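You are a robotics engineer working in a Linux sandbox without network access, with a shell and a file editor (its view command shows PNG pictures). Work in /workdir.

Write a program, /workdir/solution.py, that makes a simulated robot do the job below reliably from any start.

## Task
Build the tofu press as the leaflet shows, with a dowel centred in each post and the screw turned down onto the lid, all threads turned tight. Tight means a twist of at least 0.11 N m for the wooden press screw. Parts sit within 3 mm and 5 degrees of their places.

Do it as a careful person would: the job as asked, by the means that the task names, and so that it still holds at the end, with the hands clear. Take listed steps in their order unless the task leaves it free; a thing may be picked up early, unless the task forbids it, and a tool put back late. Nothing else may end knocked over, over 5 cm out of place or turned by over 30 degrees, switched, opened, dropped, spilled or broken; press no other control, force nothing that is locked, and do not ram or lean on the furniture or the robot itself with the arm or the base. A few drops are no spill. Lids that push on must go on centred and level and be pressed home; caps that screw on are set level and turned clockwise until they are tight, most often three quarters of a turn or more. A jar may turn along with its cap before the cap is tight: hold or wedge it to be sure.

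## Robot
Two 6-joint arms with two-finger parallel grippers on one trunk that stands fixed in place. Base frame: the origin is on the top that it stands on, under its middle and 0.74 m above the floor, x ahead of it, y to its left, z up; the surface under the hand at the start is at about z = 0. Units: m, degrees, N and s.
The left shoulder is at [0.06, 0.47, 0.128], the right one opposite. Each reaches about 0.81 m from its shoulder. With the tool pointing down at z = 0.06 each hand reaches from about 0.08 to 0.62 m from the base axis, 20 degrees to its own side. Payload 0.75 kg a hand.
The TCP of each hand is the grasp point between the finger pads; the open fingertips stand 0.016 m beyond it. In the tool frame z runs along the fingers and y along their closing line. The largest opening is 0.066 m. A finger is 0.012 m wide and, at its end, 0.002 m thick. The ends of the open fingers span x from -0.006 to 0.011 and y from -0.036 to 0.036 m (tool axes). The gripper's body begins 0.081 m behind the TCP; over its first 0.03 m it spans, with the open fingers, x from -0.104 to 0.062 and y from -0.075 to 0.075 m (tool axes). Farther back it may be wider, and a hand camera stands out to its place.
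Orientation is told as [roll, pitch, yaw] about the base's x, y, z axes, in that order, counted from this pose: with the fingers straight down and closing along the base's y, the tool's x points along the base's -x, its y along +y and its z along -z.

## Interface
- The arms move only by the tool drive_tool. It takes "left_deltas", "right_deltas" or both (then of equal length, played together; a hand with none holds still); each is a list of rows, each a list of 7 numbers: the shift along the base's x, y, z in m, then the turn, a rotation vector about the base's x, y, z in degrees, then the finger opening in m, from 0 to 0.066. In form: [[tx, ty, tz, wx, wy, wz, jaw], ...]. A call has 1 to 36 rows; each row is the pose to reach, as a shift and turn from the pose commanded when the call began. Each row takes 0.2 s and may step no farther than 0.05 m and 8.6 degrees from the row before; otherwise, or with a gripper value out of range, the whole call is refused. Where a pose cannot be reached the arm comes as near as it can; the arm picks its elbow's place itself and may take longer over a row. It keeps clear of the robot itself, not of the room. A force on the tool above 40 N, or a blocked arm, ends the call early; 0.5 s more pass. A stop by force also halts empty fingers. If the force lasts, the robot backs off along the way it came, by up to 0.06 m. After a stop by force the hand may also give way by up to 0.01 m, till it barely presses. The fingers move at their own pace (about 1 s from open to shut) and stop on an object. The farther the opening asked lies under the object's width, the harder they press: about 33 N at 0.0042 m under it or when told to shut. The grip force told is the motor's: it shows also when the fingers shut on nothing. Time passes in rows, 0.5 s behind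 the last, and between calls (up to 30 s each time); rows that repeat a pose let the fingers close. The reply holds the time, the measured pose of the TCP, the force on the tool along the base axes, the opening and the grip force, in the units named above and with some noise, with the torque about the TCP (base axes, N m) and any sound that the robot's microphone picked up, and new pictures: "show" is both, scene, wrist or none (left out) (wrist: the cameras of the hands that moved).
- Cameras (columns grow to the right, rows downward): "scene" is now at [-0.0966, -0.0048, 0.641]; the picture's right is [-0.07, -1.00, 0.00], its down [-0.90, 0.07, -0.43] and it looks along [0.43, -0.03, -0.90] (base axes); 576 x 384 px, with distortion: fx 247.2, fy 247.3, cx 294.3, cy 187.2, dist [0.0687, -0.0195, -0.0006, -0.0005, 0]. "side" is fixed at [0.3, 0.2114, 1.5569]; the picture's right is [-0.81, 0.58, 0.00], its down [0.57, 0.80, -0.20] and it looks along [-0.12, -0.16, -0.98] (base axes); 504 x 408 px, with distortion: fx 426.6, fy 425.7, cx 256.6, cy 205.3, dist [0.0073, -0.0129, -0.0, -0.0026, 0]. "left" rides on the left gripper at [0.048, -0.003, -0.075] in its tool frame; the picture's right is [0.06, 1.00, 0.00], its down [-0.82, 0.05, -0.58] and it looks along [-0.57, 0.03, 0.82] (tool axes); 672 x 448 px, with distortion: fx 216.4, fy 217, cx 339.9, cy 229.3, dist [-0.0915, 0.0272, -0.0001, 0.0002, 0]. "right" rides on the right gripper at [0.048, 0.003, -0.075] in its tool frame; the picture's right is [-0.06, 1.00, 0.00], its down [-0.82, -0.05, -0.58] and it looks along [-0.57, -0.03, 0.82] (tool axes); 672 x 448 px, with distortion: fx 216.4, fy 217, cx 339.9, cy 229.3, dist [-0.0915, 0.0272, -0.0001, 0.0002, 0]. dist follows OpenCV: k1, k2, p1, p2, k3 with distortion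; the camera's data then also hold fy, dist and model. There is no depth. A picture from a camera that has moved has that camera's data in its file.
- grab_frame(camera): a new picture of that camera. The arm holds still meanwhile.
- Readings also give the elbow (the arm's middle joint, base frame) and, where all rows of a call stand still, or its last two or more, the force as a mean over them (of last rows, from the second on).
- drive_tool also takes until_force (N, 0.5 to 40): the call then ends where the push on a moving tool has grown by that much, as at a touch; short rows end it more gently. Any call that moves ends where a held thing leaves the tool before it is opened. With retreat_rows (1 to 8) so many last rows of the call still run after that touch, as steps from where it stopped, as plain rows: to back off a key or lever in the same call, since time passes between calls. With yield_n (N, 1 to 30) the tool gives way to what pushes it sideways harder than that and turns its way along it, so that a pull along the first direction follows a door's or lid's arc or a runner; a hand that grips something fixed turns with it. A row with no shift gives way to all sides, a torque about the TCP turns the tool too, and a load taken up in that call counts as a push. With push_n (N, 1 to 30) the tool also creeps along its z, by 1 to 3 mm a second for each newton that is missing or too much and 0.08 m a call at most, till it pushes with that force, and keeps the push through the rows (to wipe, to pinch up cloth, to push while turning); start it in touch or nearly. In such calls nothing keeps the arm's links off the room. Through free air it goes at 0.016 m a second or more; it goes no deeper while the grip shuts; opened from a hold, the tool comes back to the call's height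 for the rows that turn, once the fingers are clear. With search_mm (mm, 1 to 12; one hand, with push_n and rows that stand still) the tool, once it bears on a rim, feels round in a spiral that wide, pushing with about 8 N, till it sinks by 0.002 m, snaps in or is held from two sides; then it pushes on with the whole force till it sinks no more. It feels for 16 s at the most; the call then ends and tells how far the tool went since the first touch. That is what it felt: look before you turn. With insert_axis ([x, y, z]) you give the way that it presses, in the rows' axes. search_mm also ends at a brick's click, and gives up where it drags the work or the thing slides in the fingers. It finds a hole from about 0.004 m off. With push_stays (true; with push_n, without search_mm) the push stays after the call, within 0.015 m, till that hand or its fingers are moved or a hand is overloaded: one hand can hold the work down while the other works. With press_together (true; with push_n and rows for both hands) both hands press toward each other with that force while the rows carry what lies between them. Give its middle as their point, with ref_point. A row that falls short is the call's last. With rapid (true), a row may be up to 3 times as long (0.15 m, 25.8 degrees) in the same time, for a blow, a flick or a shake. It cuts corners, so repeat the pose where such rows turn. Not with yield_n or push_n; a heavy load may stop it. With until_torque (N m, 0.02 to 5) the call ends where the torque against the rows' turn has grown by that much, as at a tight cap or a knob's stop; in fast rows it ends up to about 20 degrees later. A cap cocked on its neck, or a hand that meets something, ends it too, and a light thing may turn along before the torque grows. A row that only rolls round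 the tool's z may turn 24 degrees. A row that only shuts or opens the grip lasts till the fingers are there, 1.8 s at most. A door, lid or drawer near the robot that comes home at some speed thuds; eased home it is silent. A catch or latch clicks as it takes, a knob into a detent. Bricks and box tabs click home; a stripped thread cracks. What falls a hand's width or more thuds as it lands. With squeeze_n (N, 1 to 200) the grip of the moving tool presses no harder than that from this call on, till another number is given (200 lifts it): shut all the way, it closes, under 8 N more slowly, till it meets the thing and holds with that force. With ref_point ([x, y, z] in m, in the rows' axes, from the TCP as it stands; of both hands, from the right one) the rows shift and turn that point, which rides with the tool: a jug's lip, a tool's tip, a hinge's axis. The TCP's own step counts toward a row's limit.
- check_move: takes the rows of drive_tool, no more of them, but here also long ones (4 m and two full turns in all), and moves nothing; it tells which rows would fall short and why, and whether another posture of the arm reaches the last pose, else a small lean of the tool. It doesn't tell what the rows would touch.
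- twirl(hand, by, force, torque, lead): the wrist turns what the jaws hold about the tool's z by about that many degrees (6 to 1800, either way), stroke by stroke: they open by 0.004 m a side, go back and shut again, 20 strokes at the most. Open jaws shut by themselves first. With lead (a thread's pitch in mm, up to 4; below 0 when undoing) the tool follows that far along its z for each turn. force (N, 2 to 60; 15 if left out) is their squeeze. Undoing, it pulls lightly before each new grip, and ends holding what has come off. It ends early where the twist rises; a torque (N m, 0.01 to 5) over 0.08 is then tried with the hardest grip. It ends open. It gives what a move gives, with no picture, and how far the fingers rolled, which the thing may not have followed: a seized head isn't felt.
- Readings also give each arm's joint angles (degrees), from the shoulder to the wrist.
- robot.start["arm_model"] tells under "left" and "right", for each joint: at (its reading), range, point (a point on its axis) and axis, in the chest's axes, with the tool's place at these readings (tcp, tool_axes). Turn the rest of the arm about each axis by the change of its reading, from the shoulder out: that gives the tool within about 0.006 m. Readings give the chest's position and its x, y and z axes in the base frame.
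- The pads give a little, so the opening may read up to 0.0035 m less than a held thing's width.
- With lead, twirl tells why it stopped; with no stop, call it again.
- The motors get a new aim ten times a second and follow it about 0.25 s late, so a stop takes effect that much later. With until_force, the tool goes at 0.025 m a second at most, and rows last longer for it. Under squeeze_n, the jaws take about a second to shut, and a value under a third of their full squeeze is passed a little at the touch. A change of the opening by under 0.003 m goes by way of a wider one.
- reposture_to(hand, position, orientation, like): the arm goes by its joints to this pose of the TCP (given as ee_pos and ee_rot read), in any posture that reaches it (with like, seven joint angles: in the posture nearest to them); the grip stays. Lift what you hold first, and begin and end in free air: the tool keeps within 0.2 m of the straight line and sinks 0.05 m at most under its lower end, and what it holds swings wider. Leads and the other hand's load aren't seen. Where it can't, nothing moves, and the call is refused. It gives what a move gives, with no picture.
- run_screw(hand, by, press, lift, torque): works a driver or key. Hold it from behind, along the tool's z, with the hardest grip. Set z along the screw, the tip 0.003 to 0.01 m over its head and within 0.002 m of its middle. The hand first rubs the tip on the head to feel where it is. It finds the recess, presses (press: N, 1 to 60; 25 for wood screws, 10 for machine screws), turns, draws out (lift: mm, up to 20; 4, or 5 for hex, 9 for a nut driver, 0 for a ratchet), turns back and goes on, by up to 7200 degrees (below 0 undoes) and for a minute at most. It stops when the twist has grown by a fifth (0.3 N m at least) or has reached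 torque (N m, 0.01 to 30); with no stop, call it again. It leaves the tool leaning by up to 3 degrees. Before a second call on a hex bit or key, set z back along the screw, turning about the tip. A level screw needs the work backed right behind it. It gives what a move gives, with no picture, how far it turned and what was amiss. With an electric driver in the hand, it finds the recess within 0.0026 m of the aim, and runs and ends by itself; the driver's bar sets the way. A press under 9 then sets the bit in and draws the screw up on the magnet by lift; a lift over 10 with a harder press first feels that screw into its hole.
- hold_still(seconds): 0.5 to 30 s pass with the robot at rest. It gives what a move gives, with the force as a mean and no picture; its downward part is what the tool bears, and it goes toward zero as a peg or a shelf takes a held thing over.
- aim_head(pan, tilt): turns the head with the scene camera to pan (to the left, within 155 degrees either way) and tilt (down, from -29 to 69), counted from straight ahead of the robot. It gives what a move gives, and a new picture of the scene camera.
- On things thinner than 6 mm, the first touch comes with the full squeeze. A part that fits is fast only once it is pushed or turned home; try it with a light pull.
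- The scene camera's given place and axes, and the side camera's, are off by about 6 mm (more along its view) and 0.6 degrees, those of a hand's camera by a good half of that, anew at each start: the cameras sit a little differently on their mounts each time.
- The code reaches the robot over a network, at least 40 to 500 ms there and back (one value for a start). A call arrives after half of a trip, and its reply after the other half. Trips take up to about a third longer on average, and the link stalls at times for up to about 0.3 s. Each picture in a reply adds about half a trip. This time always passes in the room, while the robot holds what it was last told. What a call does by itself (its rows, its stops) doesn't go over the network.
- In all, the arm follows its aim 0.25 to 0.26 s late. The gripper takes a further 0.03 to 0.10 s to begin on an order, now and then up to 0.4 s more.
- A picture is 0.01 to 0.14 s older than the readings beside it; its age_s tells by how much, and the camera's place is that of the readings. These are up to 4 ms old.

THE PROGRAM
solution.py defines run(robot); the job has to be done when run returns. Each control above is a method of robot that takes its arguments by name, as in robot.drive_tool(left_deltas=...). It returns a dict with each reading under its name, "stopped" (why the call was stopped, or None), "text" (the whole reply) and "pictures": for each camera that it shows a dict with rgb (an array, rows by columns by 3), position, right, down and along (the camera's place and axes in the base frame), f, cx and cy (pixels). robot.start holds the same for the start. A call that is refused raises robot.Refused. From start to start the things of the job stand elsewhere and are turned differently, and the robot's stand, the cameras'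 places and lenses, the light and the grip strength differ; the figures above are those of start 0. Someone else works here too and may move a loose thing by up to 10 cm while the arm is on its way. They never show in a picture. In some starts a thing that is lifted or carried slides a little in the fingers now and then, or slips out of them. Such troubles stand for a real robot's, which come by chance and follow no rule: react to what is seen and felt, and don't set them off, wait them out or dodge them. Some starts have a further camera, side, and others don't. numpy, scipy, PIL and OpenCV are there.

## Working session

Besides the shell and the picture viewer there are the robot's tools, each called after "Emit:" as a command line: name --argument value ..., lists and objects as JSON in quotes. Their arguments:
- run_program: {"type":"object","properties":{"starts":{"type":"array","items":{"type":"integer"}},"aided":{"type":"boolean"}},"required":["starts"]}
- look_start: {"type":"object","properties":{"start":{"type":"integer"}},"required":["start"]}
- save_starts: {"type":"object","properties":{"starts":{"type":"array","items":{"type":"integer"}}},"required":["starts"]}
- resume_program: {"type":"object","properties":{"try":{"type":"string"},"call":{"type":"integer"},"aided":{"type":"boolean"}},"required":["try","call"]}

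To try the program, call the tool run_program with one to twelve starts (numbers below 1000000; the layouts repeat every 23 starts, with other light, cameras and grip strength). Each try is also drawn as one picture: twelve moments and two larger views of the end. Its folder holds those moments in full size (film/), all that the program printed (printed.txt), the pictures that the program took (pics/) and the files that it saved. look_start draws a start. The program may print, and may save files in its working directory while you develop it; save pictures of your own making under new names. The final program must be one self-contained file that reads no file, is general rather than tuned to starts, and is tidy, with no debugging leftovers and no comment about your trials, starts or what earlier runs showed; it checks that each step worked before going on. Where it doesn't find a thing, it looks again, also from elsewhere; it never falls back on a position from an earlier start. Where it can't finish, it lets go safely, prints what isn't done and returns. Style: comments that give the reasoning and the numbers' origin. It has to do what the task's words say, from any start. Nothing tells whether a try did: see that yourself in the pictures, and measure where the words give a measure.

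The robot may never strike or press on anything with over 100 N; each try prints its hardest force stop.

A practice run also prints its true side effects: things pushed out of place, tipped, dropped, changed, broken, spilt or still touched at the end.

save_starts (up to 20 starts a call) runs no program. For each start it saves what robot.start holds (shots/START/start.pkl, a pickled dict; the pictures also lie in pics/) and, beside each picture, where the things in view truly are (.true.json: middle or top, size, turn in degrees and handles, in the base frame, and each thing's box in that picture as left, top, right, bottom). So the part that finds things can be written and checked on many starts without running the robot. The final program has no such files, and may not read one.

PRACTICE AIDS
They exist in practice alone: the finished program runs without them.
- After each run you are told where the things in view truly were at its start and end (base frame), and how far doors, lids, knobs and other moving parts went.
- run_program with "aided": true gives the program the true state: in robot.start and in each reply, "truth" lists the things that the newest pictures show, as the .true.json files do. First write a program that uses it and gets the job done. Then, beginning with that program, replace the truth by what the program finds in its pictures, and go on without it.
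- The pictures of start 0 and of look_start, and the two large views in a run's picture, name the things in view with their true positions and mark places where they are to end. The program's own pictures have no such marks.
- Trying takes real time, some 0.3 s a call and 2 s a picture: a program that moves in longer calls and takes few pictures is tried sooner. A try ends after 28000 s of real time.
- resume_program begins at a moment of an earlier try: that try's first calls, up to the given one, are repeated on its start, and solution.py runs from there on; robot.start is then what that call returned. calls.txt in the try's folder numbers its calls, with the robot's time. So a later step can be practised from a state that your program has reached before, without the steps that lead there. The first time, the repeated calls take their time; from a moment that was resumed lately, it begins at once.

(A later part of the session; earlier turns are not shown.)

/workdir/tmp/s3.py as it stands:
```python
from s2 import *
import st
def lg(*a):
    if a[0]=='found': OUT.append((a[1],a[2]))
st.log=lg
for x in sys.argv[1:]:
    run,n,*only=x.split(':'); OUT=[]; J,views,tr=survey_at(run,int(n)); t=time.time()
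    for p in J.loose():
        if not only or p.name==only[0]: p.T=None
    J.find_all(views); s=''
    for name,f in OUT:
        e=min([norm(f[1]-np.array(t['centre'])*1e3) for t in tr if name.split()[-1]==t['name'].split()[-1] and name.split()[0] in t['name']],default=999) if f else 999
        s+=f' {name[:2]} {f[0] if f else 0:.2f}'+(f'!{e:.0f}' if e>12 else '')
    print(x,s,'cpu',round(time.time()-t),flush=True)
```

```bash
cd /workdir/tmp; (timeout 550 python3 mock.py 0 1 2 3 4 5 6 7 8 9 10 11 > m_a.txt 2>&1 &) ; timeout 550 python3 mock.py 12 13 14 15 16 17 18 19 20 21 22 > m_b.txt 2>&1; sleep 20; cat m_a.txt m_b.txt | cut -c1-330
```

```text
0:0 drag loL4.9 loL4.8 shL4.8 shL4.6 liL4.9 poR4.8 poR4.2 beR4.7 doR3.8 re-do1 doR3.6 re-do1 scR4.5 OK []  741s cpu 30
1:0 drag loL4.9 loL4.8 shL4.8 shL4.7 liL4.7 poR4.8 poR4.2 beR4.7 doR3.8 re-do1 doR3.6 re-do1 scR4.5 OK []  751s cpu 34
2:0 via-beR via-liL drag loL4.9 loL4.7 shL4.8 shL4.6 liL4.9 poR4.8 poR4.3 beR4.6 doR3.7 re-do1 doR3.5 re-do1 scR4.5 OK []  832s cpu 49
3:0 drag loL4.9 loL4.8 shL4.8 shL4.7 liL4.9 poR4.8 poR4.3 beR4.7 doR3.8 re-do1 doR3.5 re-do1 scR4.5 OK []  757s cpu 31
4:0 via-beR drag loL4.9 loL4.7 shL4.7 shL4.5 liL4.9 poR4.8 poR4.3 beR4.6 doR3.8 re-do1 doR3.6 re-do1 scR4.5 OK []  795s cpu 36
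5:0 via-poR via-beR drag loL4.9 loL4.7 shL4.8 shL4.7 liL4.7 poR4.8 poR4.3 beR4.6 doR3.8 re-do1 doR3.5 re-do1 scR4.5 OK []  823s cpu 50
6:0 via-liL drag loL4.9 loL4.8 shL4.8 shL4.5 liL4.9 poR4.8 poR4.1 beR4.6 doR3.8 re-do1 doR3.6 re-do1 scR4.5 OK []  801s cpu 35
7:0 drag loL4.9 loL4.7 shL4.8 shL4.7 liL4.9 poR4.8 poR4.3 beR4.3 doR3.7 re-do1 doR3.5 re-do1 scR4.5 OK []  773s cpu 30
8:0 via-beR drag loL4.9 loL4.7 shL4.7 shL4.6 liL4.9 poR4.8 poR4.3 beR4.7 doR3.8 re-do1 doR3.6 re-do1 scR4.5 OK []  775s cpu 37
9:0 drag loL4.9 loL4.7 shL4.8 shL4.6 liL4.6 poR4.8 via-poR via-poR poR4.3 beR4.4 doR3.8 re-do1 doR3.5 re-do1 scR4.5 OK []  849s cpu 50
10:0 drag loL4.9 loL4.7 shL4.7 via-shL shL4.8 liL4.9 poR4.8 poR4.3 beR4.7 doR3.7 re-do1 doR3.5 re-do1 scR4.5 OK []  762s cpu 29
12:0 via-liL drag loL4.9 loL4.8 shL4.8 shL4.6 liL4.9 poR4.8 poR4.2 beR4.0 doR3.8 re-do1 doR3.5 re-do1 scR4.5 OK []  793s cpu 37
13:0 drag loL4.9 loL4.7 shL4.8 shL4.7 liL4.8 poR4.7 poR4.3 beR4.6 doR3.8 re-do1 doR3.5 re-do1 scR4.5 OK []  744s cpu 35
14:0 via-liL via-poR via-beR drag loL4.9 loL4.7 shL4.8 shL4.6 liL4.9 poR4.8 poR4.3 beR4.7 doR3.8 re-do1 doR3.5 re-do1 scR4.5 OK []  856s cpu 57
15:0 via-beR drag loL4.9 loL4.7 shL4.8 shL4.8 liL4.9 poR4.7 via-poR poR4.3 beR4.6 doR3.7 re-do1 doR3.5 re-do1 scR4.5 OK []  838s cpu 44
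16:0 drag loL5.0 loL4.8 shL4.7 shL4.5 liL4.9 poR4.8 poR4.3 beR4.4 doR3.8 re-do1 doR3.5 re-do1 scR4.5 OK []  769s cpu 25
17:0 via-beR drag loL5.0 loL4.7 shL4.8 shL4.4 liL4.7 poR4.8 poR4.3 beR4.6 doR3.8 re-do1 doR3.5 re-do1 scR4.5 OK [] foot 5 780s cpu 39
18:0 via-scR drag loL5.0 loL4.7 shL4.8 shL4.6 liL4.7 poR4.8 poR4.3 beR4.8 doR3.8 re-do1 doR3.5 re-do1 scR4.5 OK [] foot 11 786s cpu 25
19:0 via-beR drag loL5.0 loL4.8 shL4.7 via-shL shL4.8 liL4.8 poR4.8 poR4.3 beR4.6 doR3.7 re-do1 doR3.5 re-do1 scR4.5 OK [] foot 5 823s cpu 33
20:0 via-scR drag loL4.9 loL4.7 shL4.8 shL4.6 liL4.9 poR4.8 poR4.3 beR4.3 doR3.8 re-do1 doR3.5 re-do1 scR4.5 OK []  794s cpu 29
21:0 drag loL4.9 loL4.7 shL4.8 shL4.6 liL4.9 poR4.8 poR4.3 beR4.7 doR3.8 re-do1 doR3.5 re-do1 scR4.5 OK []  731s cpu 24
22:0 via-beR drag loL4.9 loL4.7 shL4.7 shL4.7 liL4.7 poR4.7 via-poR poR4.7 beR4.6 doR3.7 re-do1 doR3.4 re-do1 via-scR scL4.7 OK [] foot 9 880s cpu 58
```

```bash
cd /workdir; cat dev/p9_job.py
```

```text
# ---------------------------------------------------------------- building the press

class Step:
    """One kind of part in the leaflet's order. Lengths are given in mm and kept in m.

    `places` are its poses in the base's frame, and `anchors` its points that meet the parts before it. It touches
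    those when it still has `mouth` to go, and is brought in from `lead_in`. Along its own axes, `sway` is how far it is
    moved to and fro to find the opening, and `limits` how far from its place it may seem before it is fitted anew:
    3 mm where the press itself holds it closer than the cameras can tell, else a camera's error less.
    The first push ends `short` of its place.
    """

    def __init__(self, name, places, anchors, mouth, lead_in, sway, limits, short=0):
        self.name, self.mouth, self.lead_in, self.short = name, mouth * 1e-3, lead_in * 1e-3, short * 1e-3
        # A round part may be turned about its own axis, so only that axis has to point the right way.
        self.axes = {"dowel": [1], "screw": [2]}.get(name, [0, 1, 2])
        self.anchors, self.sway, self.limits = (np.array(values) * 1e-3 for values in (anchors, sway, limits))
        self.places = [pose(np.array(place[:3]) * 1e-3, place[3] * DEG * Z) for place in places]

    def misfit(self, place, seat):
        """How far a part is from its place; 1 is at the limit."""
        off = inv(place) @ seat
        return max(*np.abs(off[:3, 3]) / self.limits, *(norm((off - np.eye(4))[:3, k]) / (4 * DEG) for k in self.axes))


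STEPS = [Step("long side", [(0, -45.05, 45, 0), (0, 45.05, 45, 0)], [(-70, 0, -32), (70, 0, -32)],
              mouth=5, lead_in=30, sway=(0, 2.5, 0), limits=(3, 3, 2)),
         Step("short side", [(-60, 0, 47.5, 90), (60, 0, 47.5, 90)], [(-45, 0, 20), (45, 0, 20)],
              mouth=27.3, lead_in=63, sway=(0, 2.5, 0), limits=(3, 3, 2)),
         Step("lid", [(0, 0, 57.5, 0)], [(-60, 0, 10), (60, 0, 10), (0, -45, 10), (0, 45, 10)],
              mouth=55, lead_in=80, sway=(2.5, 2, 0), limits=(1.8, 1.8, 2)),
         Step("post", [(-111.8, 0, 68.2, 0), (111.8, 0, 68.2, 0)], [(0, -20, -55), (0, 20, -55)],
              mouth=31.2, lead_in=45, sway=(0, 0, 2.5), limits=(1.8, 3, 3)),
         Step("beam", [(0, 0, 115.2, 0)], [(-112, 0, 30), (112, 0, 30)],
              mouth=50, lead_in=72, sway=(3.5, 0, 0), limits=(3, 3, 2.2)),
         # Held by its end, a dowel goes in only so far before the fingers meet the post.
         Step("dowel", [(-112, 0, 127.7, 0), (112, 0, 127.7, 0)], [(0, -10, 0), (0, 10, 0)],
              mouth=47, lead_in=62, sway=(2.5, 0, 0), limits=(3.5, 1.5, 3.5), short=20),
         Step("screw", [(0, 0, 135, 0)], [(0, 0, -10)],
              mouth=34.2, lead_in=45, sway=(2, 0, 0), limits=(3, 3, 3), short=30.2)]
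STEP = {step.name: step for step in STEPS}
# The screw sinks 8 mm a turn (measured). It is turned till the twist has grown by well over the 0.11 N m asked for.
PITCH, TIGHT = 0.008, 0.18


def zone_around(T, margin):
    """The room that the press needs, with its posts on their way in, and a margin in mm."""
    return Body(T, block_shape(((-170 - margin, 170 + margin), (-95 - margin, 95 + margin), (-20, 200))))


class Builder(Worker):
    """Fits the parts, one after the other."""

    def __init__(self, robot):
        super().__init__(robot)
        self.tight, self.reviewed, self.drags, self.idle_twists = False, False, 0, []

    def way_in(self, step, place):
        """The direction in the room in which a part goes home."""
        if step.name == "post":
            return -np.sign(place[0, 3]) * self.base.T[:3, 0]
        return (self.base.T @ place)[:3, 1] if step.name == "dowel" else -self.base.T[:3, 2]

    def goal(self, step, place, back=0.0):
        """The pose in the room of a part that has `back` to go, suited to the parts that it meets as they really sit.

        Those have play, so the nearer it is to home, the more it draws them to where they belong.
        """
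        T, mates = self.base.T @ place, [self.base] + [part for part in self.fitted() if part.name != step.name]
        points, moves = apply(T, step.anchors), []
        for point in points:
            mate = min(mates, key=lambda body: depth_in(body.shape, apply(inv(body.T), point)).min())
            moves.append(apply(mate.T @ inv(self.base.T @ mate.place), point) - point)
        spokes = points - points.mean(0)
        twist = np.cross(spokes, moves)[:, 2].sum() / ((spokes[:, :2] ** 2).sum() + 1e-5)
        share = 1 if step.name in ("dowel", "screw") else np.clip(1.2 * back / step.mouth, 0, 1)
        return shifted(nudged(T, np.r_[np.mean(moves, 0), 0, 0, twist] * share), -self.way_in(step, place) * back)

    def free_places(self, step):
        """The places of a step that no part has yet, each in every way round that a part can sit there."""
        taken = [part.place for part in self.fitted() if part.name == step.name]
        return [place @ pose(rot=by * DEG * Z) for place in step.places for by in range(0, 360, 60 if step.name == "screw" else 180)
                if all(norm(gap(other, place)[:3]) > 0.01 for other in taken)]

    def paths(self, step):
        """For each free place: the place and the poses on the way into it."""
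        end = step.short * (step.name != "screw")
        return [(place, [shifted(self.goal(step, place, step.lead_in), 0.004 * Z), self.goal(step, place, end)])
                for place in self.free_places(step)]

    def sway(self, arm, point, twists):
        """Moves a held point to and fro with the waist and the wrist; shoulder and elbow would stick and jump."""
        tools = arm.tool_at(arm.aim + np.vstack([np.zeros(6), 1e-5 * np.eye(6)]))
        frames = tools @ pose(apply(inv(arm.tool), point))
        slope = np.array([gap(T, frames[0]) for T in frames[1:]]).T / 1e-5
        weight = np.diag(1 / spread(0.1, (0.8, 0.8, 0.1)) ** 2)
        stiff = np.diag(1 / (np.array([5, 0.01, 0.01, 5, 5, 5]) * DEG) ** 2)
        steps = np.linalg.solve(slope.T @ weight @ slope + stiff, slope.T @ weight @ np.transpose(twists)).T
        arm.follow(arm.aim + steps, pressing=True)

    def insert(self, arm, step, place, eyes, short):
        """Brings the held part to its mouth by sight and presses it in by stages, swaying it where it sticks."""
        part = arm.held

        def left():
            """How far the end of the part that is farthest from home still has to go."""
            self.measure(arm, *eyes)
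            rest = (apply(self.goal(step, place), step.anchors) - apply(part.T, step.anchors)) @ self.way_in(step, place)
            log("  off", mm(gap(inv(self.goal(step, place, rest.max())) @ part.T, np.eye(4))), round(rest.max() * 1e3, 1), truth(self, part), arm.width)  #DBG
            return rest.max()

        def press_to(back):
            self.steer(arm, self.goal(step, place, back), 0.003)
            for size in (0, 1, 1.6):
                if size:
                    log("   sway", size)  #DBG
                    sizes = np.sin(np.arange(1, 25) * math.pi / 4) * np.linspace(0.4, 1, 24) * size
                    self.sway(arm, part.T[:3, 3], sizes[:, None] * np.r_[part.T[:3, :3] @ step.sway, 0, 0, 0])
                if left() < max(back + 0.003, short + 0.0025):
                    return True
            return False

        rest = left()
        if rest > step.mouth + 0.012:
            # It is lined up before it goes on, as it passes close by other parts on its way to the mouth.
            self.steer(arm, self.goal(step, place, max(rest, step.lead_in)))
        for attempt in range(4):
            if attempt or rest > step.mouth - 0.004:
                self.steer(arm, self.goal(step, place, step.mouth + 0.007))
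                rest = left()
                arm.home_in(self.goal(step, place, step.mouth + 0.004) @ inv(part.grip))
            stops = [back for back in step.mouth - np.array([0.006, 0.016, 0.034]) if short + 0.003 < back < rest - 0.003]
            if all(press_to(back) for back in stops + [short - 0.0015 * (step.name != "dowel")]):
                break
        else:
            raise Trouble(f"the {part.name} doesn't find its way in")
        for _ in range(3):
            if not short and step.misfit(self.goal(step, place), part.T) > 0.6:
                arm.home_in(self.goal(step, place) @ inv(part.grip))
                left()

    def stroke(self, arm, rest):
        """Turns the held screw as far as the wrist goes. Returns whether it has got tight.

        It goes fast till 2 mm above the lid, and from there in short steps with a look at the twist after each.
        """
        end = HIGHEST[5] - 4 * DEG
        arm.wind(np.clip((rest - 0.002) / PITCH * 2 * math.pi, 0, end - arm.aim[5]), 7 * DEG, PITCH, until_torque=0.3)
        log("   fast", round(rest * 1e3, 1), round(arm.q[5] / DEG), round(arm.twist, 3), round(arm.tool[2, 3] * 1e3, 1), arm.width)  #DBG
        if rest > 0.003:
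            self.idle_twists += [self.twist(arm)]
        idle, rise = np.median(self.idle_twists or [0.06]), 0
        while arm.aim[5] < end - 8 * DEG:
            try:
                arm.wind((2 if rise > TIGHT / 3 else 8) * DEG, 2 * DEG, PITCH, until_torque=TIGHT)
            except Trouble:
                self.check_hold(arm)
            rise = arm.twist - idle
            log("   slow", round(arm.command[5] / DEG, 1), round(arm.q[5] / DEG, 1), round(rise, 3), round(arm.tool[2, 3] * 1e3, 1), screw_truth(arm))  #DBG
            if rise > TIGHT and self.twist(arm) - idle > TIGHT:
                overdo(self, arm, idle)  #DBG
                return True
        return False

    def twist(self, arm):
        """The mean of some readings, as a single one is off by about 0.03 N m."""
        twists = [arm.twist]
        for _ in range(3):
            arm.read(self.robot.hold_still(seconds=0.5))
            twists.append(arm.twist)
        log("   twists", np.round(twists, 3).tolist())  #DBG
        return np.mean(twists)

    def tighten(self, arm, step, place, eyes):
        """Turns the screw down stroke by stroke, and sees after each how far it has sunk."""
        part = arm.held
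        for _ in range(10):
            rest = (part.T - self.goal(step, place))[2, 3]
            if rest > step.mouth - 0.005:
                # Until its thread has taken, the screw needs a light push: the arm gives about 1 N for each mm.
                self.steer(arm, self.goal(step, place, rest - 0.003) @ pose(rot=yaw_of(inv(self.base.T @ place) @ part.T) * Z))
            tight = self.stroke(arm, rest)
            self.check_hold(arm)
            if tight:
                if (part.T - self.goal(step, place))[2, 3] > 0.005:
                    raise Trouble("the screw is stuck before it reaches the lid")
                self.tight = True
                arm.relax()
                for _ in range(3):
                    self.measure(arm, *eyes)
                    if self.centre_beam(arm):
                        break
                return
            self.release(arm, leave=False)
            upright, ways = pose(part.T[:3, 3], yaw_of(part.T) * Z), [way for way in part.grasps if way.firm]
            grasp = ways[arm.wound_back([upright @ way.T for way in ways])]
            arm.swing([np.r_[arm.q[:5], arm.joints_for(upright @ grasp.T)[5]]])
            self.inspect(part, arm, *eyes)
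            arm.home_in(shifted(upright, part.T[:3, 3] - upright[:3, 3]) @ grasp.T)
            self.shut_on(part, arm, grasp)
            part.seat = None
            self.centre_beam(arm)
        raise Trouble("the screw doesn't get tight")

    def centre_beam(self, arm):
        """Leads the beam back over the base's middle by the held screw. Returns whether it was there already.

        The beam has play. It wanders with the hand that turns the screw, and would take posts and dowels along.
        """
        off = self.kinds["beam"][0].seat[:3, 3] * (1, 1, 0)
        log("   beam", off[:2] * 1e3, truth(self, self.kinds["beam"][0]))  #DBG
        if norm(off) < 0.001:
            return True
        arm.home_in(shifted(arm.tool, -self.base.T[:3, :3] @ off))
        return False

    def release(self, arm, leave=True):
        """Lets go of a part that sits in the press."""
        part = arm.held
        part.has_sat, part.seat = True, inv(self.base.T) @ arm.tool @ part.grip
        self.let_go(arm, leave)

    def fit(self, step, place, arm):
        """Fits the held part into its place, lets go, and looks at how it sits."""
        part = arm.held
        part.place, short = place, 0 if part.has_sat else step.short
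        poses = [part.T, self.goal(step, place, short), self.goal(step, place, step.mouth)]
        if step.name == "screw":
            poses = [self.goal(step, place) @ pose(rot=by * DEG * Z) for by in range(0, 360, 30)] + poses
        eyes = self.watch(arm, part, part.grip, poses)
        if not (step.name == "screw" and part.has_sat):
            self.insert(arm, step, place, eyes, short)
        if step.name == "screw":
            part.has_sat = True
            self.tighten(arm, step, place, eyes)
        self.release(arm)
        self.inspect(part, arm, *eyes)
        self.park(self.other(arm), arm)

    def refit(self, step, part):
        """Takes hold of a part where it sits in the press, and fits it anew."""
        ways, home = [way for way in part.grasps if way.firm], self.goal(step, part.place)
        if step.name == "screw":
            home = shifted(part.T, (home - part.T)[:3, 3])
        ratings = [self.rate(arm, ways, [home, part.T], part) + self.rate(arm, ways, [home], part) - [way.cost for way in ways]
                   for arm in self.arms]
        hand, way = np.unravel_index(np.argmax(ratings), np.shape(ratings))
        part.refits += 1
        log("REFIT", part.name, hand, np.max(ratings), ways[way].T[:3, 3] * 1e3)  #DBG
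        if np.max(ratings) > -np.inf:
            arm = self.arms[hand]
            self.take_hold(part, arm, ways[way], lambda: self.inspect(part, arm))
            part.seat = None
            self.fit(step, part.place, arm)

    def move_aside(self, part, site):
        """Sets a part down where it is out of the way, and from where it can go into a press that stands at the site."""
        actual, neighbour = self.base.T, self.blocker(part)
        if neighbour:
            self.kept_free.append(Body(part.T, block_shape([(-170, 170)] * 3)))
            part = neighbour
        self.put_base(site)
        paths = [path for _, path in self.paths(STEP[part.name])]
        self.put_base(actual)
        plan = self.stopover(part, paths)
        if plan is None:
            raise Trouble(f"the {part.name} can't be taken where it lies")
        _, part, arm, grasp, path = plan
        log("ASIDE", part.name, arm.name, part.T[:3, 3] * 1e3, part.T[2, :3], path[-1][:3, 3] * 1e3, path[-1][2, :3])  #DBG
        self.pick(part, arm, grasp)
        self.set_down(arm, path[-1])
        self.park()

    def inside(self, zone):
        """The loose parts that reach into a zone."""
        return [part for part in self.loose() if part.T is not None and distance(carried(part.shape, part.T[None]), 0.0, [zone])[0] < 0]

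    def bring_base(self):
        """One move towards having the base at the site, with nothing near it. Returns whether no move was needed.

        A base that has parts in it is fetched back only from well off the site, and only where a hand can take it.
        """
        site, begun = self.choose_site(), bool(self.fitted())
        self.kept_free, off = [zone_around(site, 20)], gap(site, self.base.T)
        there = max(norm(off[:2]) / 0.014, abs(math.sin(off[5])) / 0.08) < (2.2 if begun else 1) or self.drags > 8
        crowding, plan = [] if there and begun else self.inside(self.kept_free[0]), None
        if not there:
            ways = list(itertools.islice(self.base_ways(site), 8))
            parts = [part for part in self.loose() if part.T is not None]
            poses = min(ways, key=lambda poses: len(self.in_the_way(poses, parts, 0.012)), default=None)
            if ways:
                crowding = self.in_the_way(poses, parts, 0.012) + crowding
                self.kept_free += [Body(T, self.base.shape) for T in poses[::3]]
                plan = not crowding and self.drag_plan(poses)
        if crowding:
            self.move_aside(crowding[0], site)
        elif plan:
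            self.drags += 1
            self.drag(*plan)
            log("DRAGGED", plan[0].name, mm(gap(self.base.T, plan[2][-1])))  #DBG
            self.park()
        elif not there and not begun:
            self.drags += 3
            raise Trouble("the base can't be brought to where both arms reach it")
        return not crowding and not plan

    def advance(self, step):
        """One move towards having a part of this kind in its place."""
        self.kept_free, crowding = [zone_around(self.base.T, 20)], self.inside(zone_around(self.base.T, 0))
        parts = crowding[:1] or [part for part in self.kinds[step.name] if part.seat is None and part.T is not None]
        if not parts:
            raise Trouble(f"a {step.name} isn't found")
        ways = self.paths(STEP[parts[0].name])
        plan = parts[0].name == step.name and self.direct(parts, [path for _, path in ways])
        if not plan:
            return self.move_aside(parts[0], self.base.T)
        _, part, arm, grasp, path = plan
        place = next(place for place, each in ways if each is path)
        if step.name == "screw":
            place, path = ways[arm.wound_back([each[0] @ grasp.T for _, each in ways])]
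        log("PLAN", part.name, arm.name, round(plan[0], 2), "cost", grasp.cost, place[:3, 3] * 1e3)  #DBG
        self.pick(part, arm, grasp)
        self.carry(arm, path[0])
        mark(self, "carried", step, place, arm)  #DBG
        self.fit(step, place, arm)

    def misfit(self, part):
        step = STEP[part.name]
        return step.misfit(inv(self.base.T) @ self.goal(step, part.place), part.seat)

    def adopt(self):
        """Counts a loose part that is found on its way into a place as sitting there, to be pushed home."""
        for part in self.loose():
            step = STEP[part.name]
            for place in self.free_places(step) if part.T is not None else ():
                rest = (self.goal(step, place) - part.T)[:3, 3] @ self.way_in(step, place)
                off = gap(self.goal(step, place, rest), part.T)
                tilt = max(norm((self.base.T @ place - part.T)[:3, k]) for k in step.axes)
                if -0.003 < rest < step.mouth - 0.001 and norm(off[:3]) < 0.005 and tilt < 10 * DEG:
                    part.place, part.seat, part.has_sat = place, inv(self.base.T) @ part.T, True
                    log("ADOPT", part.name, rest)  #DBG
                    break

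    def review(self, dowel):
        """Looks at a dowel from as nearly straight above as an arm can, where both its ends show against the post."""
        middle = dowel.T[:3, 3]
        for lean, arm in itertools.product((0, -15, 15, -30, 30), self.arms):
            eye = middle + 0.15 * self.base.T[:3, :3] @ turn(lean * DEG * Y) @ Z
            q = arm.joints_for(np.array([gaze(arm, eye, middle, heading) for heading in np.arange(0, 360, 15) * DEG]))
            merit = np.minimum(leeway(q) / (4 * DEG), self.clearance(arm, q, OPEN) / 0.018)
            if merit.max() > 1:
                arm.swing(self.route(arm, q[merit.argmax()]))
                self.inspect(dowel, arm)
                return self.park(arm)

    def move(self):
        """Does the next thing that the leaflet calls for. Returns whether nothing was left to do."""
        if self.kinds["beam"][0].seat is None and not self.bring_base():
            return False
        for rank, step in enumerate(STEPS):
            parts = self.kinds[step.name]
            # A part with later ones around it is seen less well, and is taken again only if it is clearly off.
            buried = step.name != "dowel" and any(STEP[part.name] in STEPS[rank + 1:] for part in self.fitted())
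            for part in parts:
                if part.seat is not None and part.refits < 4:
                    if not self.tight if step.name == "screw" else self.misfit(part) > (1.6 if buried else 1):
                        self.refit(step, part)
                        return False
            if any(part.seat is None for part in parts):
                self.advance(step)
                return False
        if self.reviewed:
            return True
        # The dowels lie loose on the beam, and may have crept while the screw was turned.
        self.reviewed = True
        for dowel in self.kinds["dowel"]:
            self.review(dowel)
        return False

    def empty(self, arm):
        """Gets rid of a held part: one that sits in the press stays there, another is drawn out and set down."""
        part = arm.held
        self.check_hold(arm)
        if part.has_sat:
            return self.release(arm)
        if part.place is not None:
            self.steer(arm, self.goal(STEP[part.name], part.place, STEP[part.name].lead_in))
        self.put_away(arm)

    def recover(self):
        """Brings both hands, empty, to their resting places, whatever goes wrong on the way."""
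        def attempt(action, *arguments):
            try:
                action(*arguments)
            except (Trouble, self.robot.Refused) as trouble:
                print("while clearing up:", trouble)

        for arm in sorted(self.arms, key=lambda arm: arm.held is not None):
            for action in (self.empty, self.lower):
                if arm.held:
                    attempt(action, arm)
            attempt(self.withdraw, arm)
            attempt(self.park, arm)
            arm.resync()

    def build(self):
        """Builds the press. After any trouble it clears up, looks at everything again and goes on from what it sees."""
        troubles, moves, done = 0, 0, False
        for arm in self.arms:
            arm.resync()
        while not done and troubles < 12 and moves < 70:
            try:
                self.survey()
                self.adopt()
                while not done and moves < 70:
                    moves += 1
                    mark(self, "move")  #DBG
                    done = self.move()
            except (Trouble, self.robot.Refused) as trouble:
                troubles += 1
                print("trouble:", trouble)
                mark(self, "trouble")  #DBG
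                if self.tried:
                    # The grasp may have been to blame, so next time another one is liked a little better.
                    self.tried.cost += 0.25
                self.recover()
        self.report()

    def report(self):
        undone = [f"a {part.name} isn't in its place" for part in self.parts if part.seat is None or self.misfit(part) > 1.7]
        undone += ["the screw isn't tight"] * (not self.tight)
        print("Not done: " + "; ".join(undone) if undone else "The press is built and its screw is tight.")


def run(robot):
    Builder(robot).build()
```

```bash
cd /workdir/tmp; tail -1 m_a.txt | cut -c1-300; ls ../runs | grep -E '^02[89]' | tr '\n' ' '; for r in ../runs/029_* ../runs/028_*; do echo -n "$(basename $r): "; grep -E 'found' $r/log.txt | awk '{print $1}' | uniq | tr '\n' ' '; echo; done
```

```text
10:0 drag loL4.9 loL4.7 shL4.7 via-shL shL4.8 liL4.9 poR4.8 poR4.3 beR4.7 doR3.7 re-do1 doR3.5 re-do1 scR4.5 OK []  762s cpu 29
028_start27 028_start28 028_start29 028_start32 028_start38 028_start42 028_start45 028_start56 029_start27 029_start47 029_start48 029_start50 029_start51 029_start52 029_start55 029_start68 029_start27: 46 629 
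029_start47: 46 133 656 722 
029_start48: 46 100 158 214 292 
029_start50: 46 
029_start51: 46 290 679 799 
029_start52: 46 149 393 508 739 
029_start55: 46 151 411 455 499 543 591 723 
029_start68: 46 226 737 854 
028_start27: 46 601 
028_start28: 46 464 
028_start29: 46 279 
028_start32: 46 
028_start38: 46 
028_start42: 46 
028_start45: 46 123 
028_start56: 46 
```

```bash
cd /workdir; cat dev/p6_find.py; cat tmp/s2.py
```

```text
# ---------------------------------------------------------------- finding things

# Where each material lies in the plane of hues, counted from the table's: shade and blur draw it out to a line.
HUES = {PALE: [(0.09, 0.07), (0.24, 0.35)], YELLOW: [(0.07, 0.17), (0.2, 0.52)],
        RED: [(0.12, -0.16), (0.35, 0.03), (0.5, 0.2)], BROWN: [(0.05, -0.11), (0.25, 0.06), (0.32, 0.35)],
        BLUE: [(-0.26, -0.29), (-0.14, -0.2)], TABLE: [(-0.005, -0.02), (0.03, 0.08)],
        PAPER: [(-0.025, -0.08), (-0.04, -0.14)]}


def hue_table():
    hues = np.mgrid[-1:1:0.01, -1:1:0.01].transpose(1, 2, 0) + 0.005
    lines = [np.vstack([np.linspace(a, b, 20) for a, b in zip(line, line[1:])]) for line in HUES.values()]
    # The materials differ less in the first number than in the second.
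    distances = [cKDTree(line * (1.6, 1)).query(hues * (1.6, 1))[0] for line in lines]
    return np.array(list(HUES), np.uint8)[np.argmin(distances, 0)]


MATERIALS = hue_table()


def materials(view):
    """Each pixel's material. What is dark and not wood is the robot or deep shade, and tells nothing."""
    if not hasattr(view, "materials"):
        hue, light = chroma(view.rgb)
        index = np.clip((hue - view.arm.white + 1) * 100, 0, 199).astype(int)
        view.materials = MATERIALS[index[..., 0], index[..., 1]]
        dark = light < np.percentile(light[~view.hidden], 90) - 1.0
        view.materials[view.hidden | dark & (view.materials > BLUE)] = UNKNOWN
    return view.materials


def behind_sheet(leaflet, eye, points):
    """Which points the leaflet's sheet hides from the eye."""
    to_sheet = inv(leaflet.T @ pose(0.0065 * Z, -60 * DEG * Y))
    eye, points = apply(to_sheet, eye), apply(to_sheet, points)
    meet = eye + (points - eye) * (eye[2] / (eye[2] - points[:, 2:] + 1e-9))
    return (eye[2] * points[:, 2] < 0) & (np.abs(meet[:, 0] - 0.145) < 0.156) & (np.abs(meet[:, 1]) < 0.215)


def votes(views, points, give_up=np.inf, leaflet=None):
    """For each point, how much of the evidence is for each material; near cameras count for more.

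    A point with more than `give_up` of evidence against wood isn't looked at any further.
    """
    tally = np.zeros((len(points), UNKNOWN + 1), np.float32)
    index = np.arange(len(points))
    for view in views:
        pixels, seen = view.project(points[index])
        if leaflet:
            seen &= ~behind_sheet(leaflet, view.T[:3, 3], points[index])
        weight = np.minimum(1, 0.35 ** 2 / ((points[index[seen]] - view.T[:3, 3]) ** 2).sum(1)) ** 1.5
        tally[index[seen], view.at(materials(view), pixels[seen])] += weight
        index = index[tally[index, BLUE:UNKNOWN].sum(1) < give_up]
    return tally[:, :UNKNOWN]


def best_rectangle(evidence, grid, halves, yaws, rim=0.02):
    """Where on a map a rectangle has the most evidence inside it and the least on a rim around it."""
    cell = grid[1, 0, 0] - grid[0, 0, 0]
    reach = math.ceil((math.hypot(*halves) + rim) / cell)
    u, v = np.mgrid[-reach:reach + 1, -reach:reach + 1] * cell

    def match(yaw):
        c, s = math.cos(yaw), math.sin(yaw)
        beyond = np.maximum(np.abs(c * u + s * v) - halves[0], np.abs(c * v - s * u) - halves[1])
        kernel = (2 * np.clip(0.5 - beyond / cell, 0, 1) - (beyond < rim)).astype(np.float32)
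        score = cv2.filter2D(evidence.astype(np.float32), -1, kernel, borderType=cv2.BORDER_CONSTANT) / np.abs(kernel).sum()
        return score.max(), yaw, score.argmax()

    rough = max(map(match, yaws))[1]
    score, yaw, index = max(map(match, rough + np.arange(-4, 5) * DEG))
    return score, pose(grid.reshape(-1, 3)[index], yaw * Z)


def table_grid(x, y, z, cell):
    return np.mgrid[x[0]:x[1]:cell, y[0]:y[1]:cell, z:z + 1e-6][..., 0].transpose(1, 2, 0)


def find_boards(views):
    """The two blue boards (300 x 260 mm, top at 10 mm), as poses of their middles."""
    grid = table_grid((0, 0.7), (-0.66, 0.66), 0.01, 0.004)
    tally = votes(views, grid.reshape(-1, 3))
    evidence = ((tally[:, BLUE] - tally[:, TABLE]) / (tally[:, BLUE] + tally[:, TABLE] + 0.3)).reshape(grid.shape[:2])
    boards = []
    for _ in range(2):
        score, T = best_rectangle(evidence, grid, (0.15, 0.13), np.arange(0, 180, 8) * DEG)
        if score > 0.4:
            boards.append(T)
            evidence[(np.abs(apply(inv(T), grid)[..., :2]) < (0.16, 0.14)).all(-1)] = -1
    return boards


def find_leaflet(views):
    """The leaflet, or None where it isn't seen."""
    grid = table_grid((0.3, 0.8), (-0.5, 0.5), 0, 0.004)
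    tally = votes(views, grid.reshape(-1, 3))
    # Shaded paper can have the table's hue, but bare table never has a fifth of its votes for paper.
    paper, total = tally[:, PAPER], tally[:, BLUE:].sum(1)
    evidence = np.clip((paper - 0.15 * total) / (0.15 * total + 0.05), -1, 1).reshape(grid.shape[:2])
    # Whatever lies behind the leaflet looks like paper too, so only a 100 mm strip along its front is matched.
    evidence[np.cumsum(evidence > 0.3, axis=0) * 0.004 > 0.1] = 0
    score, T = best_rectangle(evidence, grid, (0.05, 0.21), np.arange(-40, 41, 8) * DEG)
    if score < 0.25:
        return None
    fits = []
    for aside in (0, -0.015, 0.015, -0.03, 0.03):
        sheet = Body(T @ pose([-0.05, aside, 0]), leaflet_shape())
        fit = Fit(views, [sheet], [Tie(sheet, None, sheet.T, spread((15, 15, 1), (0.1, 0.1, 2)))], reaches=(12, 6, 3))
        fits.append((fit.weakest(sheet), sheet))
    return max(fits, key=lambda pair: pair[0])[1]


def outside(beyond):
    """The distance from a solid, given how far points are beyond each of its pairs of faces; below zero inside."""
    return np.linalg.norm(np.maximum(beyond, 0), axis=-1) + np.minimum(beyond.max(-1), 0)


def depth_in(shape, points):
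    """How far points in a part's frame lie outside each of its boxes."""
    return outside(np.abs(points[..., None, :] - shape.centres) - shape.halves)


class Hull:
    """The space that looks like wood from every camera, by colour: roughly the parts, and a bit more."""

    CELL = 0.005

    def __init__(self, views, low, high, taken, leaflet):
        self.low = np.array(low)
        layers = []
        for z in np.arange(low[2], high[2], self.CELL):
            grid = table_grid((low[0], high[0]), (low[1], high[1]), z, self.CELL)
            tally = votes(views, grid.reshape(-1, 3), 1.2, leaflet)
            total = tally.sum(1, keepdims=True)
            wood = tally[:, :BLUE].sum(1, keepdims=True) / (total + 0.08)
            layer = np.clip((wood - 0.55) / 0.3, 0, 1) * np.minimum(tally[:, :BLUE] / (0.5 * total + 1e-6), 1)
            layers.append(layer.reshape(*grid.shape[:2], BLUE))
        self.field, self.views = np.stack(layers, 2), views
        self.cells = tuple(np.argwhere(self.field.max(-1) > 0).T)
        self.points, self.wood = self.low + np.transpose(self.cells) * self.CELL, self.field[self.cells]
        self.fresh = np.array([view.sees(self.points, None, ()) for view in views])
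        self.seen = self.fresh.sum(0)
        for body in taken:
            self.clear(body)

    def clear(self, body):
        """Takes away a known body, and most of the space that looks like wood only because the body is behind it."""
        self.wood[depth_in(body.shape, apply(inv(body.T), self.points)).min(-1) < 0.005] = 0
        for view, fresh in zip(self.views, self.fresh):
            index, eye = np.flatnonzero(fresh & self.wood.any(1)), view.T[:3, 3]
            fresh[index] = ~blocked(eye, eye + 3 * (self.points[index] - eye), body, 0.003)
        self.field[self.cells] = self.wood * np.clip(self.fresh.sum(0) / (0.35 * self.seen + 1e-6), 0.1, 1)[:, None]

    def guesses(self, shape, count):
        """Poses that put the part's inside on its own colours and its surroundings on none, best first."""
        chance = np.random.default_rng(0)
        size = shape.size
        cloud = chance.uniform(-size - 0.012, size + 0.012, (20000, 3))
        depth = depth_in(shape, cloud)
        inner = np.flatnonzero(depth.min(1) < 0)[:70]
        outer = np.flatnonzero((depth.min(1) > 0.006) & (depth.min(1) < 0.012))[:90]
        points, colours = cloud[np.r_[inner, outer]], shape.colours[depth[np.r_[inner, outer]].argmin(1)]
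        weights = np.r_[np.full(len(inner), 1 / len(inner)), np.full(len(outer), -0.6 / len(outer))].astype(np.float32)
        soft = ndimage.gaussian_filter(self.field, (0.5, 0.5, 0.5, 0))
        strides = np.array(soft.strides[:3]) // soft.itemsize

        def score(places, rots):
            """Several places on the grid with one turn, or as many places as turns."""
            cells = (places - self.low) / self.CELL
            whole = np.rint(cells).astype(int)
            rest = (cells - whole)[..., None, :] if rots.ndim == 3 else 0
            steps = np.rint(points @ np.swapaxes(rots, -1, -2) / self.CELL + rest).astype(int) @ strides + colours
            reach = (np.abs(rots[..., 2, :]) * size).sum(-1)
            sunk = np.minimum(places[..., 2] - reach + 0.004, 0)
            return soft.take((whole @ strides)[..., None] + steps, mode="clip") @ weights + 20 * sunk

        index = np.argwhere(ndimage.maximum_filter(self.field[..., np.unique(shape.colours)].max(-1), 2) > 0.5)
        places = self.low + self.CELL * index[(index % 2 == 0).all(1)]
        if not len(places):
            return []
        seeds = []
        for tip in shape.stances:
            rots = [turn(yaw * Z) @ turn(tip) for yaw in np.arange(0, 180, 12) * DEG]
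            scores = np.array([score(places, rot) for rot in rots])
            for _ in range(count):
                r, p = np.unravel_index(scores.argmax(), scores.shape)
                seeds.append(pose(places[p], rots[r]))
                scores[:, np.linalg.norm(places - places[p], axis=1) < 0.04] = -1
        found = []
        for T in seeds:
            for scale in (1.5, 1.2, 1, 0.7, 0.7, 0.5, 0.3):
                twists = chance.normal(size=(150, 6)) * spread(5, 6) * scale
                scores = score(T[:3, 3] + twists[:, :3], Rotation.from_rotvec(twists[:, 3:]).as_matrix() @ T[:3, :3])
                T = nudged(T, twists[np.argsort(-scores)[:12]].mean(0))
            found.append((scores.max(), T))
        # Upright is by far the likeliest stance, so its guesses are always kept.
        rest = sorted(found[count:], key=lambda pair: -pair[0])[:2 * count]
        return [T for value, T in found[:count] + rest if value > 0.1]


def colour_share(views, body, others, kin=0.0):
    """From 0 to 1: how much of a grid of points inside the part shows in its colours; 85 % counts as all.

    In the shade of a hand or of the press one wood looks like another, so there the other woods count by `kin`.
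    """
    shape, grid = body.shape, np.mgrid[-0.7:0.8:0.7, -0.7:0.8:0.7, -0.7:0.8:0.7].reshape(3, -1).T
    points = apply(body.T, (shape.centres[:, None] + shape.halves[:, None] * grid).reshape(-1, 3))
    shown = np.concatenate([view.at(materials(view), view.project(points[view.sees(points, None, others)])[0]) for view in views])
    worth = np.where(np.isin(shown, shape.colours), 1, kin * (shown < BLUE))
    return min(1, worth.sum() / ((shown != UNKNOWN).sum() + 1) / 0.85)


def best_views(views, place, count):
    """The nearest pictures that show a place."""
    clear = [view for view in views if view.sees(place[None], None, ())[0]]
    return sorted(clear, key=lambda view: norm(view.T[:3, 3] - place))[:count]


class Sighting:
    """A part fitted from a guess: its pose, how well edges and colours agree (0 to 1), and how much edge it explains."""

    def __init__(self, views, shape, guess, others, deviations=spread(10, 8), reaches=(8, 4, 2)):
        body = Body(guess, shape)
        near = [other for other in others if norm(other.T[:3, 3] - guess[:3, 3]) < 0.3]
        fit = Fit(views, [body], [Tie(body, None, guess, deviations)], near, reaches)
        count = fit.support(body)[1]
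        self.T, self.views = body.T, views
        self.quality = fit.quality(body) * colour_share(views, body, near) if count else 0.0
        # No part reaches into the table, or far into another one.
        core = apply(body.T, shape.bulk + 0.8 * (shape.skin - shape.bulk))
        shares = [(depth_in(other.shape, apply(inv(other.T), core)).min(-1) < 0).mean() for other in near]
        if apply(body.T, shape.points)[:, 2].min() < -0.006 or sum(shares) > 0.25:
            self.quality = 0
        # A part upside down shows much the same edges, but is far less likely.
        count *= 1 + 0.3 * (body.T[2, 2] > 0.9)
        self.merit = (self.quality - 0.45) * count if self.quality > 0.45 else self.quality - 0.45


def improve(best, shape, others):
    """Tries a fit's look-alikes: the part turned over, slid along its length or rolled about it."""
    chance, length = np.random.default_rng(0), np.eye(3)[shape.size.argmax()]
    turns = [math.pi * X, math.pi * Y] + [math.pi / 2 * Z] * int(shape.size[2] > 0.6 * shape.size.max())
    for _ in range(5):
        # A turned part keeps its bulk in place, which isn't the middle of its box.
        starts = [best.T @ pose(shape.bulk, rot) @ pose(-shape.bulk) for rot in turns]
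        if best.quality < 0.75:
            starts += [best.T @ pose(k * 0.012 * length) for k in (-2, -1, 1, 2)]
            starts += [best.T @ pose(rot=k * 25 * DEG * length) for k in (-1, 1)]
            starts += [nudged(best.T, chance.normal(size=6) * spread(6, 8)) for _ in range(3)]
        rival = max((Sighting(best.views, shape, T, others) for T in starts), key=lambda sighting: sighting.merit)
        if rival.merit < best.merit + 0.05 * abs(best.merit):
            break
        best = rival
    return best


def best_sighting(views, shape, guesses, others):
    """The best fit that the guesses lead to, or None.

    A half-hidden part is guessed off along its length, and too high. If need be, the guesses are slid and lowered.
    """
    length, found = np.eye(3)[shape.size.argmax()], []
    lowered = [shifted(T, -min(apply(T, shape.points)[:, 2].min(), 0.008) * Z) for T in guesses]
    for starts in (guesses, [T @ pose(slide * length) for T in lowered for slide in (-0.04, -0.02, 0, 0.02, 0.04)]):
        first = [Sighting(best_views(views, T[:3, 3], 6), shape, T, others) for T in starts]
        for sighting in sorted(first, key=lambda sighting: -sighting.quality)[:6]:
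            found.append(improve(sighting, shape, others))
            if found[-1].quality > 0.62:
                return found[-1]
    return max(found, key=lambda sighting: sighting.quality, default=None)
from st import *
def survey_at(run,n):
    """state and views of the survey that ended at call n"""
    L=open(f'/workdir/runs/{run}/log.txt').read().splitlines(); S,R=picsof(run)
    marks=[int(l.split()[0]) for l in L if 'MARK' in l]; J,_,_=state(run,min(m for m in marks if m>=n))
    ks=[k for k in range(max(n-50,1),n+1) if k in R and R[k][1]=='grab_frame'][-20:]; views=[]
    for k in ks:
        o=R[k][3]; (c,p),=o['pictures'].items(); a=J.arms[c=='right']; a.held=None; a.read(R[max(j for j in range(k) if j in R and 'left_ee_rot' in R[j][3])][3]); views.append(HandView(a,{**p,'rgb':cv2.imread(S[p['rgb']])[...,::-1]}))
    B=J.base.T; J.find_press(views)
    tr={}
    for k in ks:
        for t in R[k][3].get('truth') or []: tr[(t['name'],tuple(np.round(t['centre'],2)))]=t
    return J,views,list(tr.values())
if __name__=='__main__':
    import st; st.log=lambda *a:None
    for n in (46,455):
        J,views,tr=survey_at('029_start55',n); P=np.array([0.621,-0.197,0.016]); p=J.kinds['post'][1]; p.T=None
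        known=[J.base,J.leaflet]+[q for q in J.parts if q.T is not None]
        hull=Hull(views,(0,-0.64,0.002),(0.72,0.64,0.2),known+J.fixtures[:1],J.leaflet)
        w=hull.field[hull.cells].max(1); near=np.linalg.norm(hull.points-P,axis=1)<0.09
        print(n,'near wood',w[near].sum().round(),hull.field[hull.cells][near].sum(0).round(),'all',w.sum().round(),'post cells',round(.026*.04*.15/hull.CELL**3))
        for T in hull.guesses(p.shape,3):
            s=Sighting(best_views(views,T[:3,3],6),p.shape,T,known); print('  ',(T[:3,3]*1e3).round(),T[:3,2].round(1),round(s.quality,2))
        top=np.hstack([hull.field.max(-1).max(2)[::-1,::-1]]); cv2.imwrite(f'h{n}.png',cv2.resize((top*255).astype(np.uint8),None,fx=3,fy=3,interpolation=0))
    cv2.imwrite('a.png',np.hstack([cv2.imread('h46.png'),cv2.imread('h455.png')]))
```

```bash
cd /workdir/tmp; (timeout 570 python3 s3.py 029_start52:46 029_start48:46 029_start51:46 029_start52:739 029_start51:799 029_start47:722 029_start68:854 > s_a.txt 2>&1 &) ; timeout 570 python3 s3.py 028_start56:46 028_start28:46 028_start45:46 029_start68:737 029_start27:629 028_start28:464 029_start52:508 > s_b.txt 2>&1; cat s_a.txt s_b.txt | tail -30 | cut -c1-250; tail -1 m_a.txt | cut -c1-200
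```

```text
029_start52:46  be 0.75 li 0.82 po 0.78 po 0.82 lo 0.82 lo 0.74 sh 0.75 sh 0.74 sc 0.78 do 0.91 do 0.89 cpu 34
029_start48:46  be 0.79 li 0.87 po 0.81 po 0.81 lo 0.73 lo 0.81 sh 0.82 sh 0.78 sc 0.75 do 0.89 do 0.88 cpu 32
029_start51:46  be 0.83 li 0.35!18 po 0.80 po 0.79 lo 0.80 lo 0.80 sh 0.81 sh 0.79 sc 0.76 do 0.88 do 0.85 cpu 60
029_start52:739  sc 0.86 do 0.90 do 0.89 cpu 15
029_start51:799  sc 0.75 do 0.37!67 cpu 37
028_start56:46  be 0.79 li 0.83 po 0.83 po 0.82 lo 0.79 lo 0.74 sh 0.75 sh 0.69 sc 0.84 do 0.90 do 0.88 cpu 35
028_start28:46  be 0.87 li 0.81 po 0.82 po 0.77 lo 0.83 lo 0.82 sh 0.81 sh 0.77 sc 0.79 do 0.91 do 0.91 cpu 30
028_start45:46  be 0.79 li 0.90 po 0.91!13 po 0.83 lo 0.82 lo 0.81 sh 0.71 sh 0.78 sc 0.78 do 0.91 do 0.88 cpu 30
029_start68:737  sc 0.75 do 0.91 do 0.89 cpu 20
029_start27:629  sc 0.83 do 0.89 do 0.34!140 cpu 35
028_start28:464  be 0.79 po 0.84 po 0.72 sc 0.77 do 0.92 do 0.88 cpu 27
029_start52:508  be 0.79 po 0.84 po 0.85 sc 0.83 do 0.90 do 0.86 cpu 29
11:0 via-liL via-beR drag loL4.9 loL4.7 shL4.8 shL4.6 liL4.9 poR4.8 poR4.3 beR4.6 doR3.8 re-do1 doR3.6 re-do1 scR4.5 OK []  826s cpu 50
```

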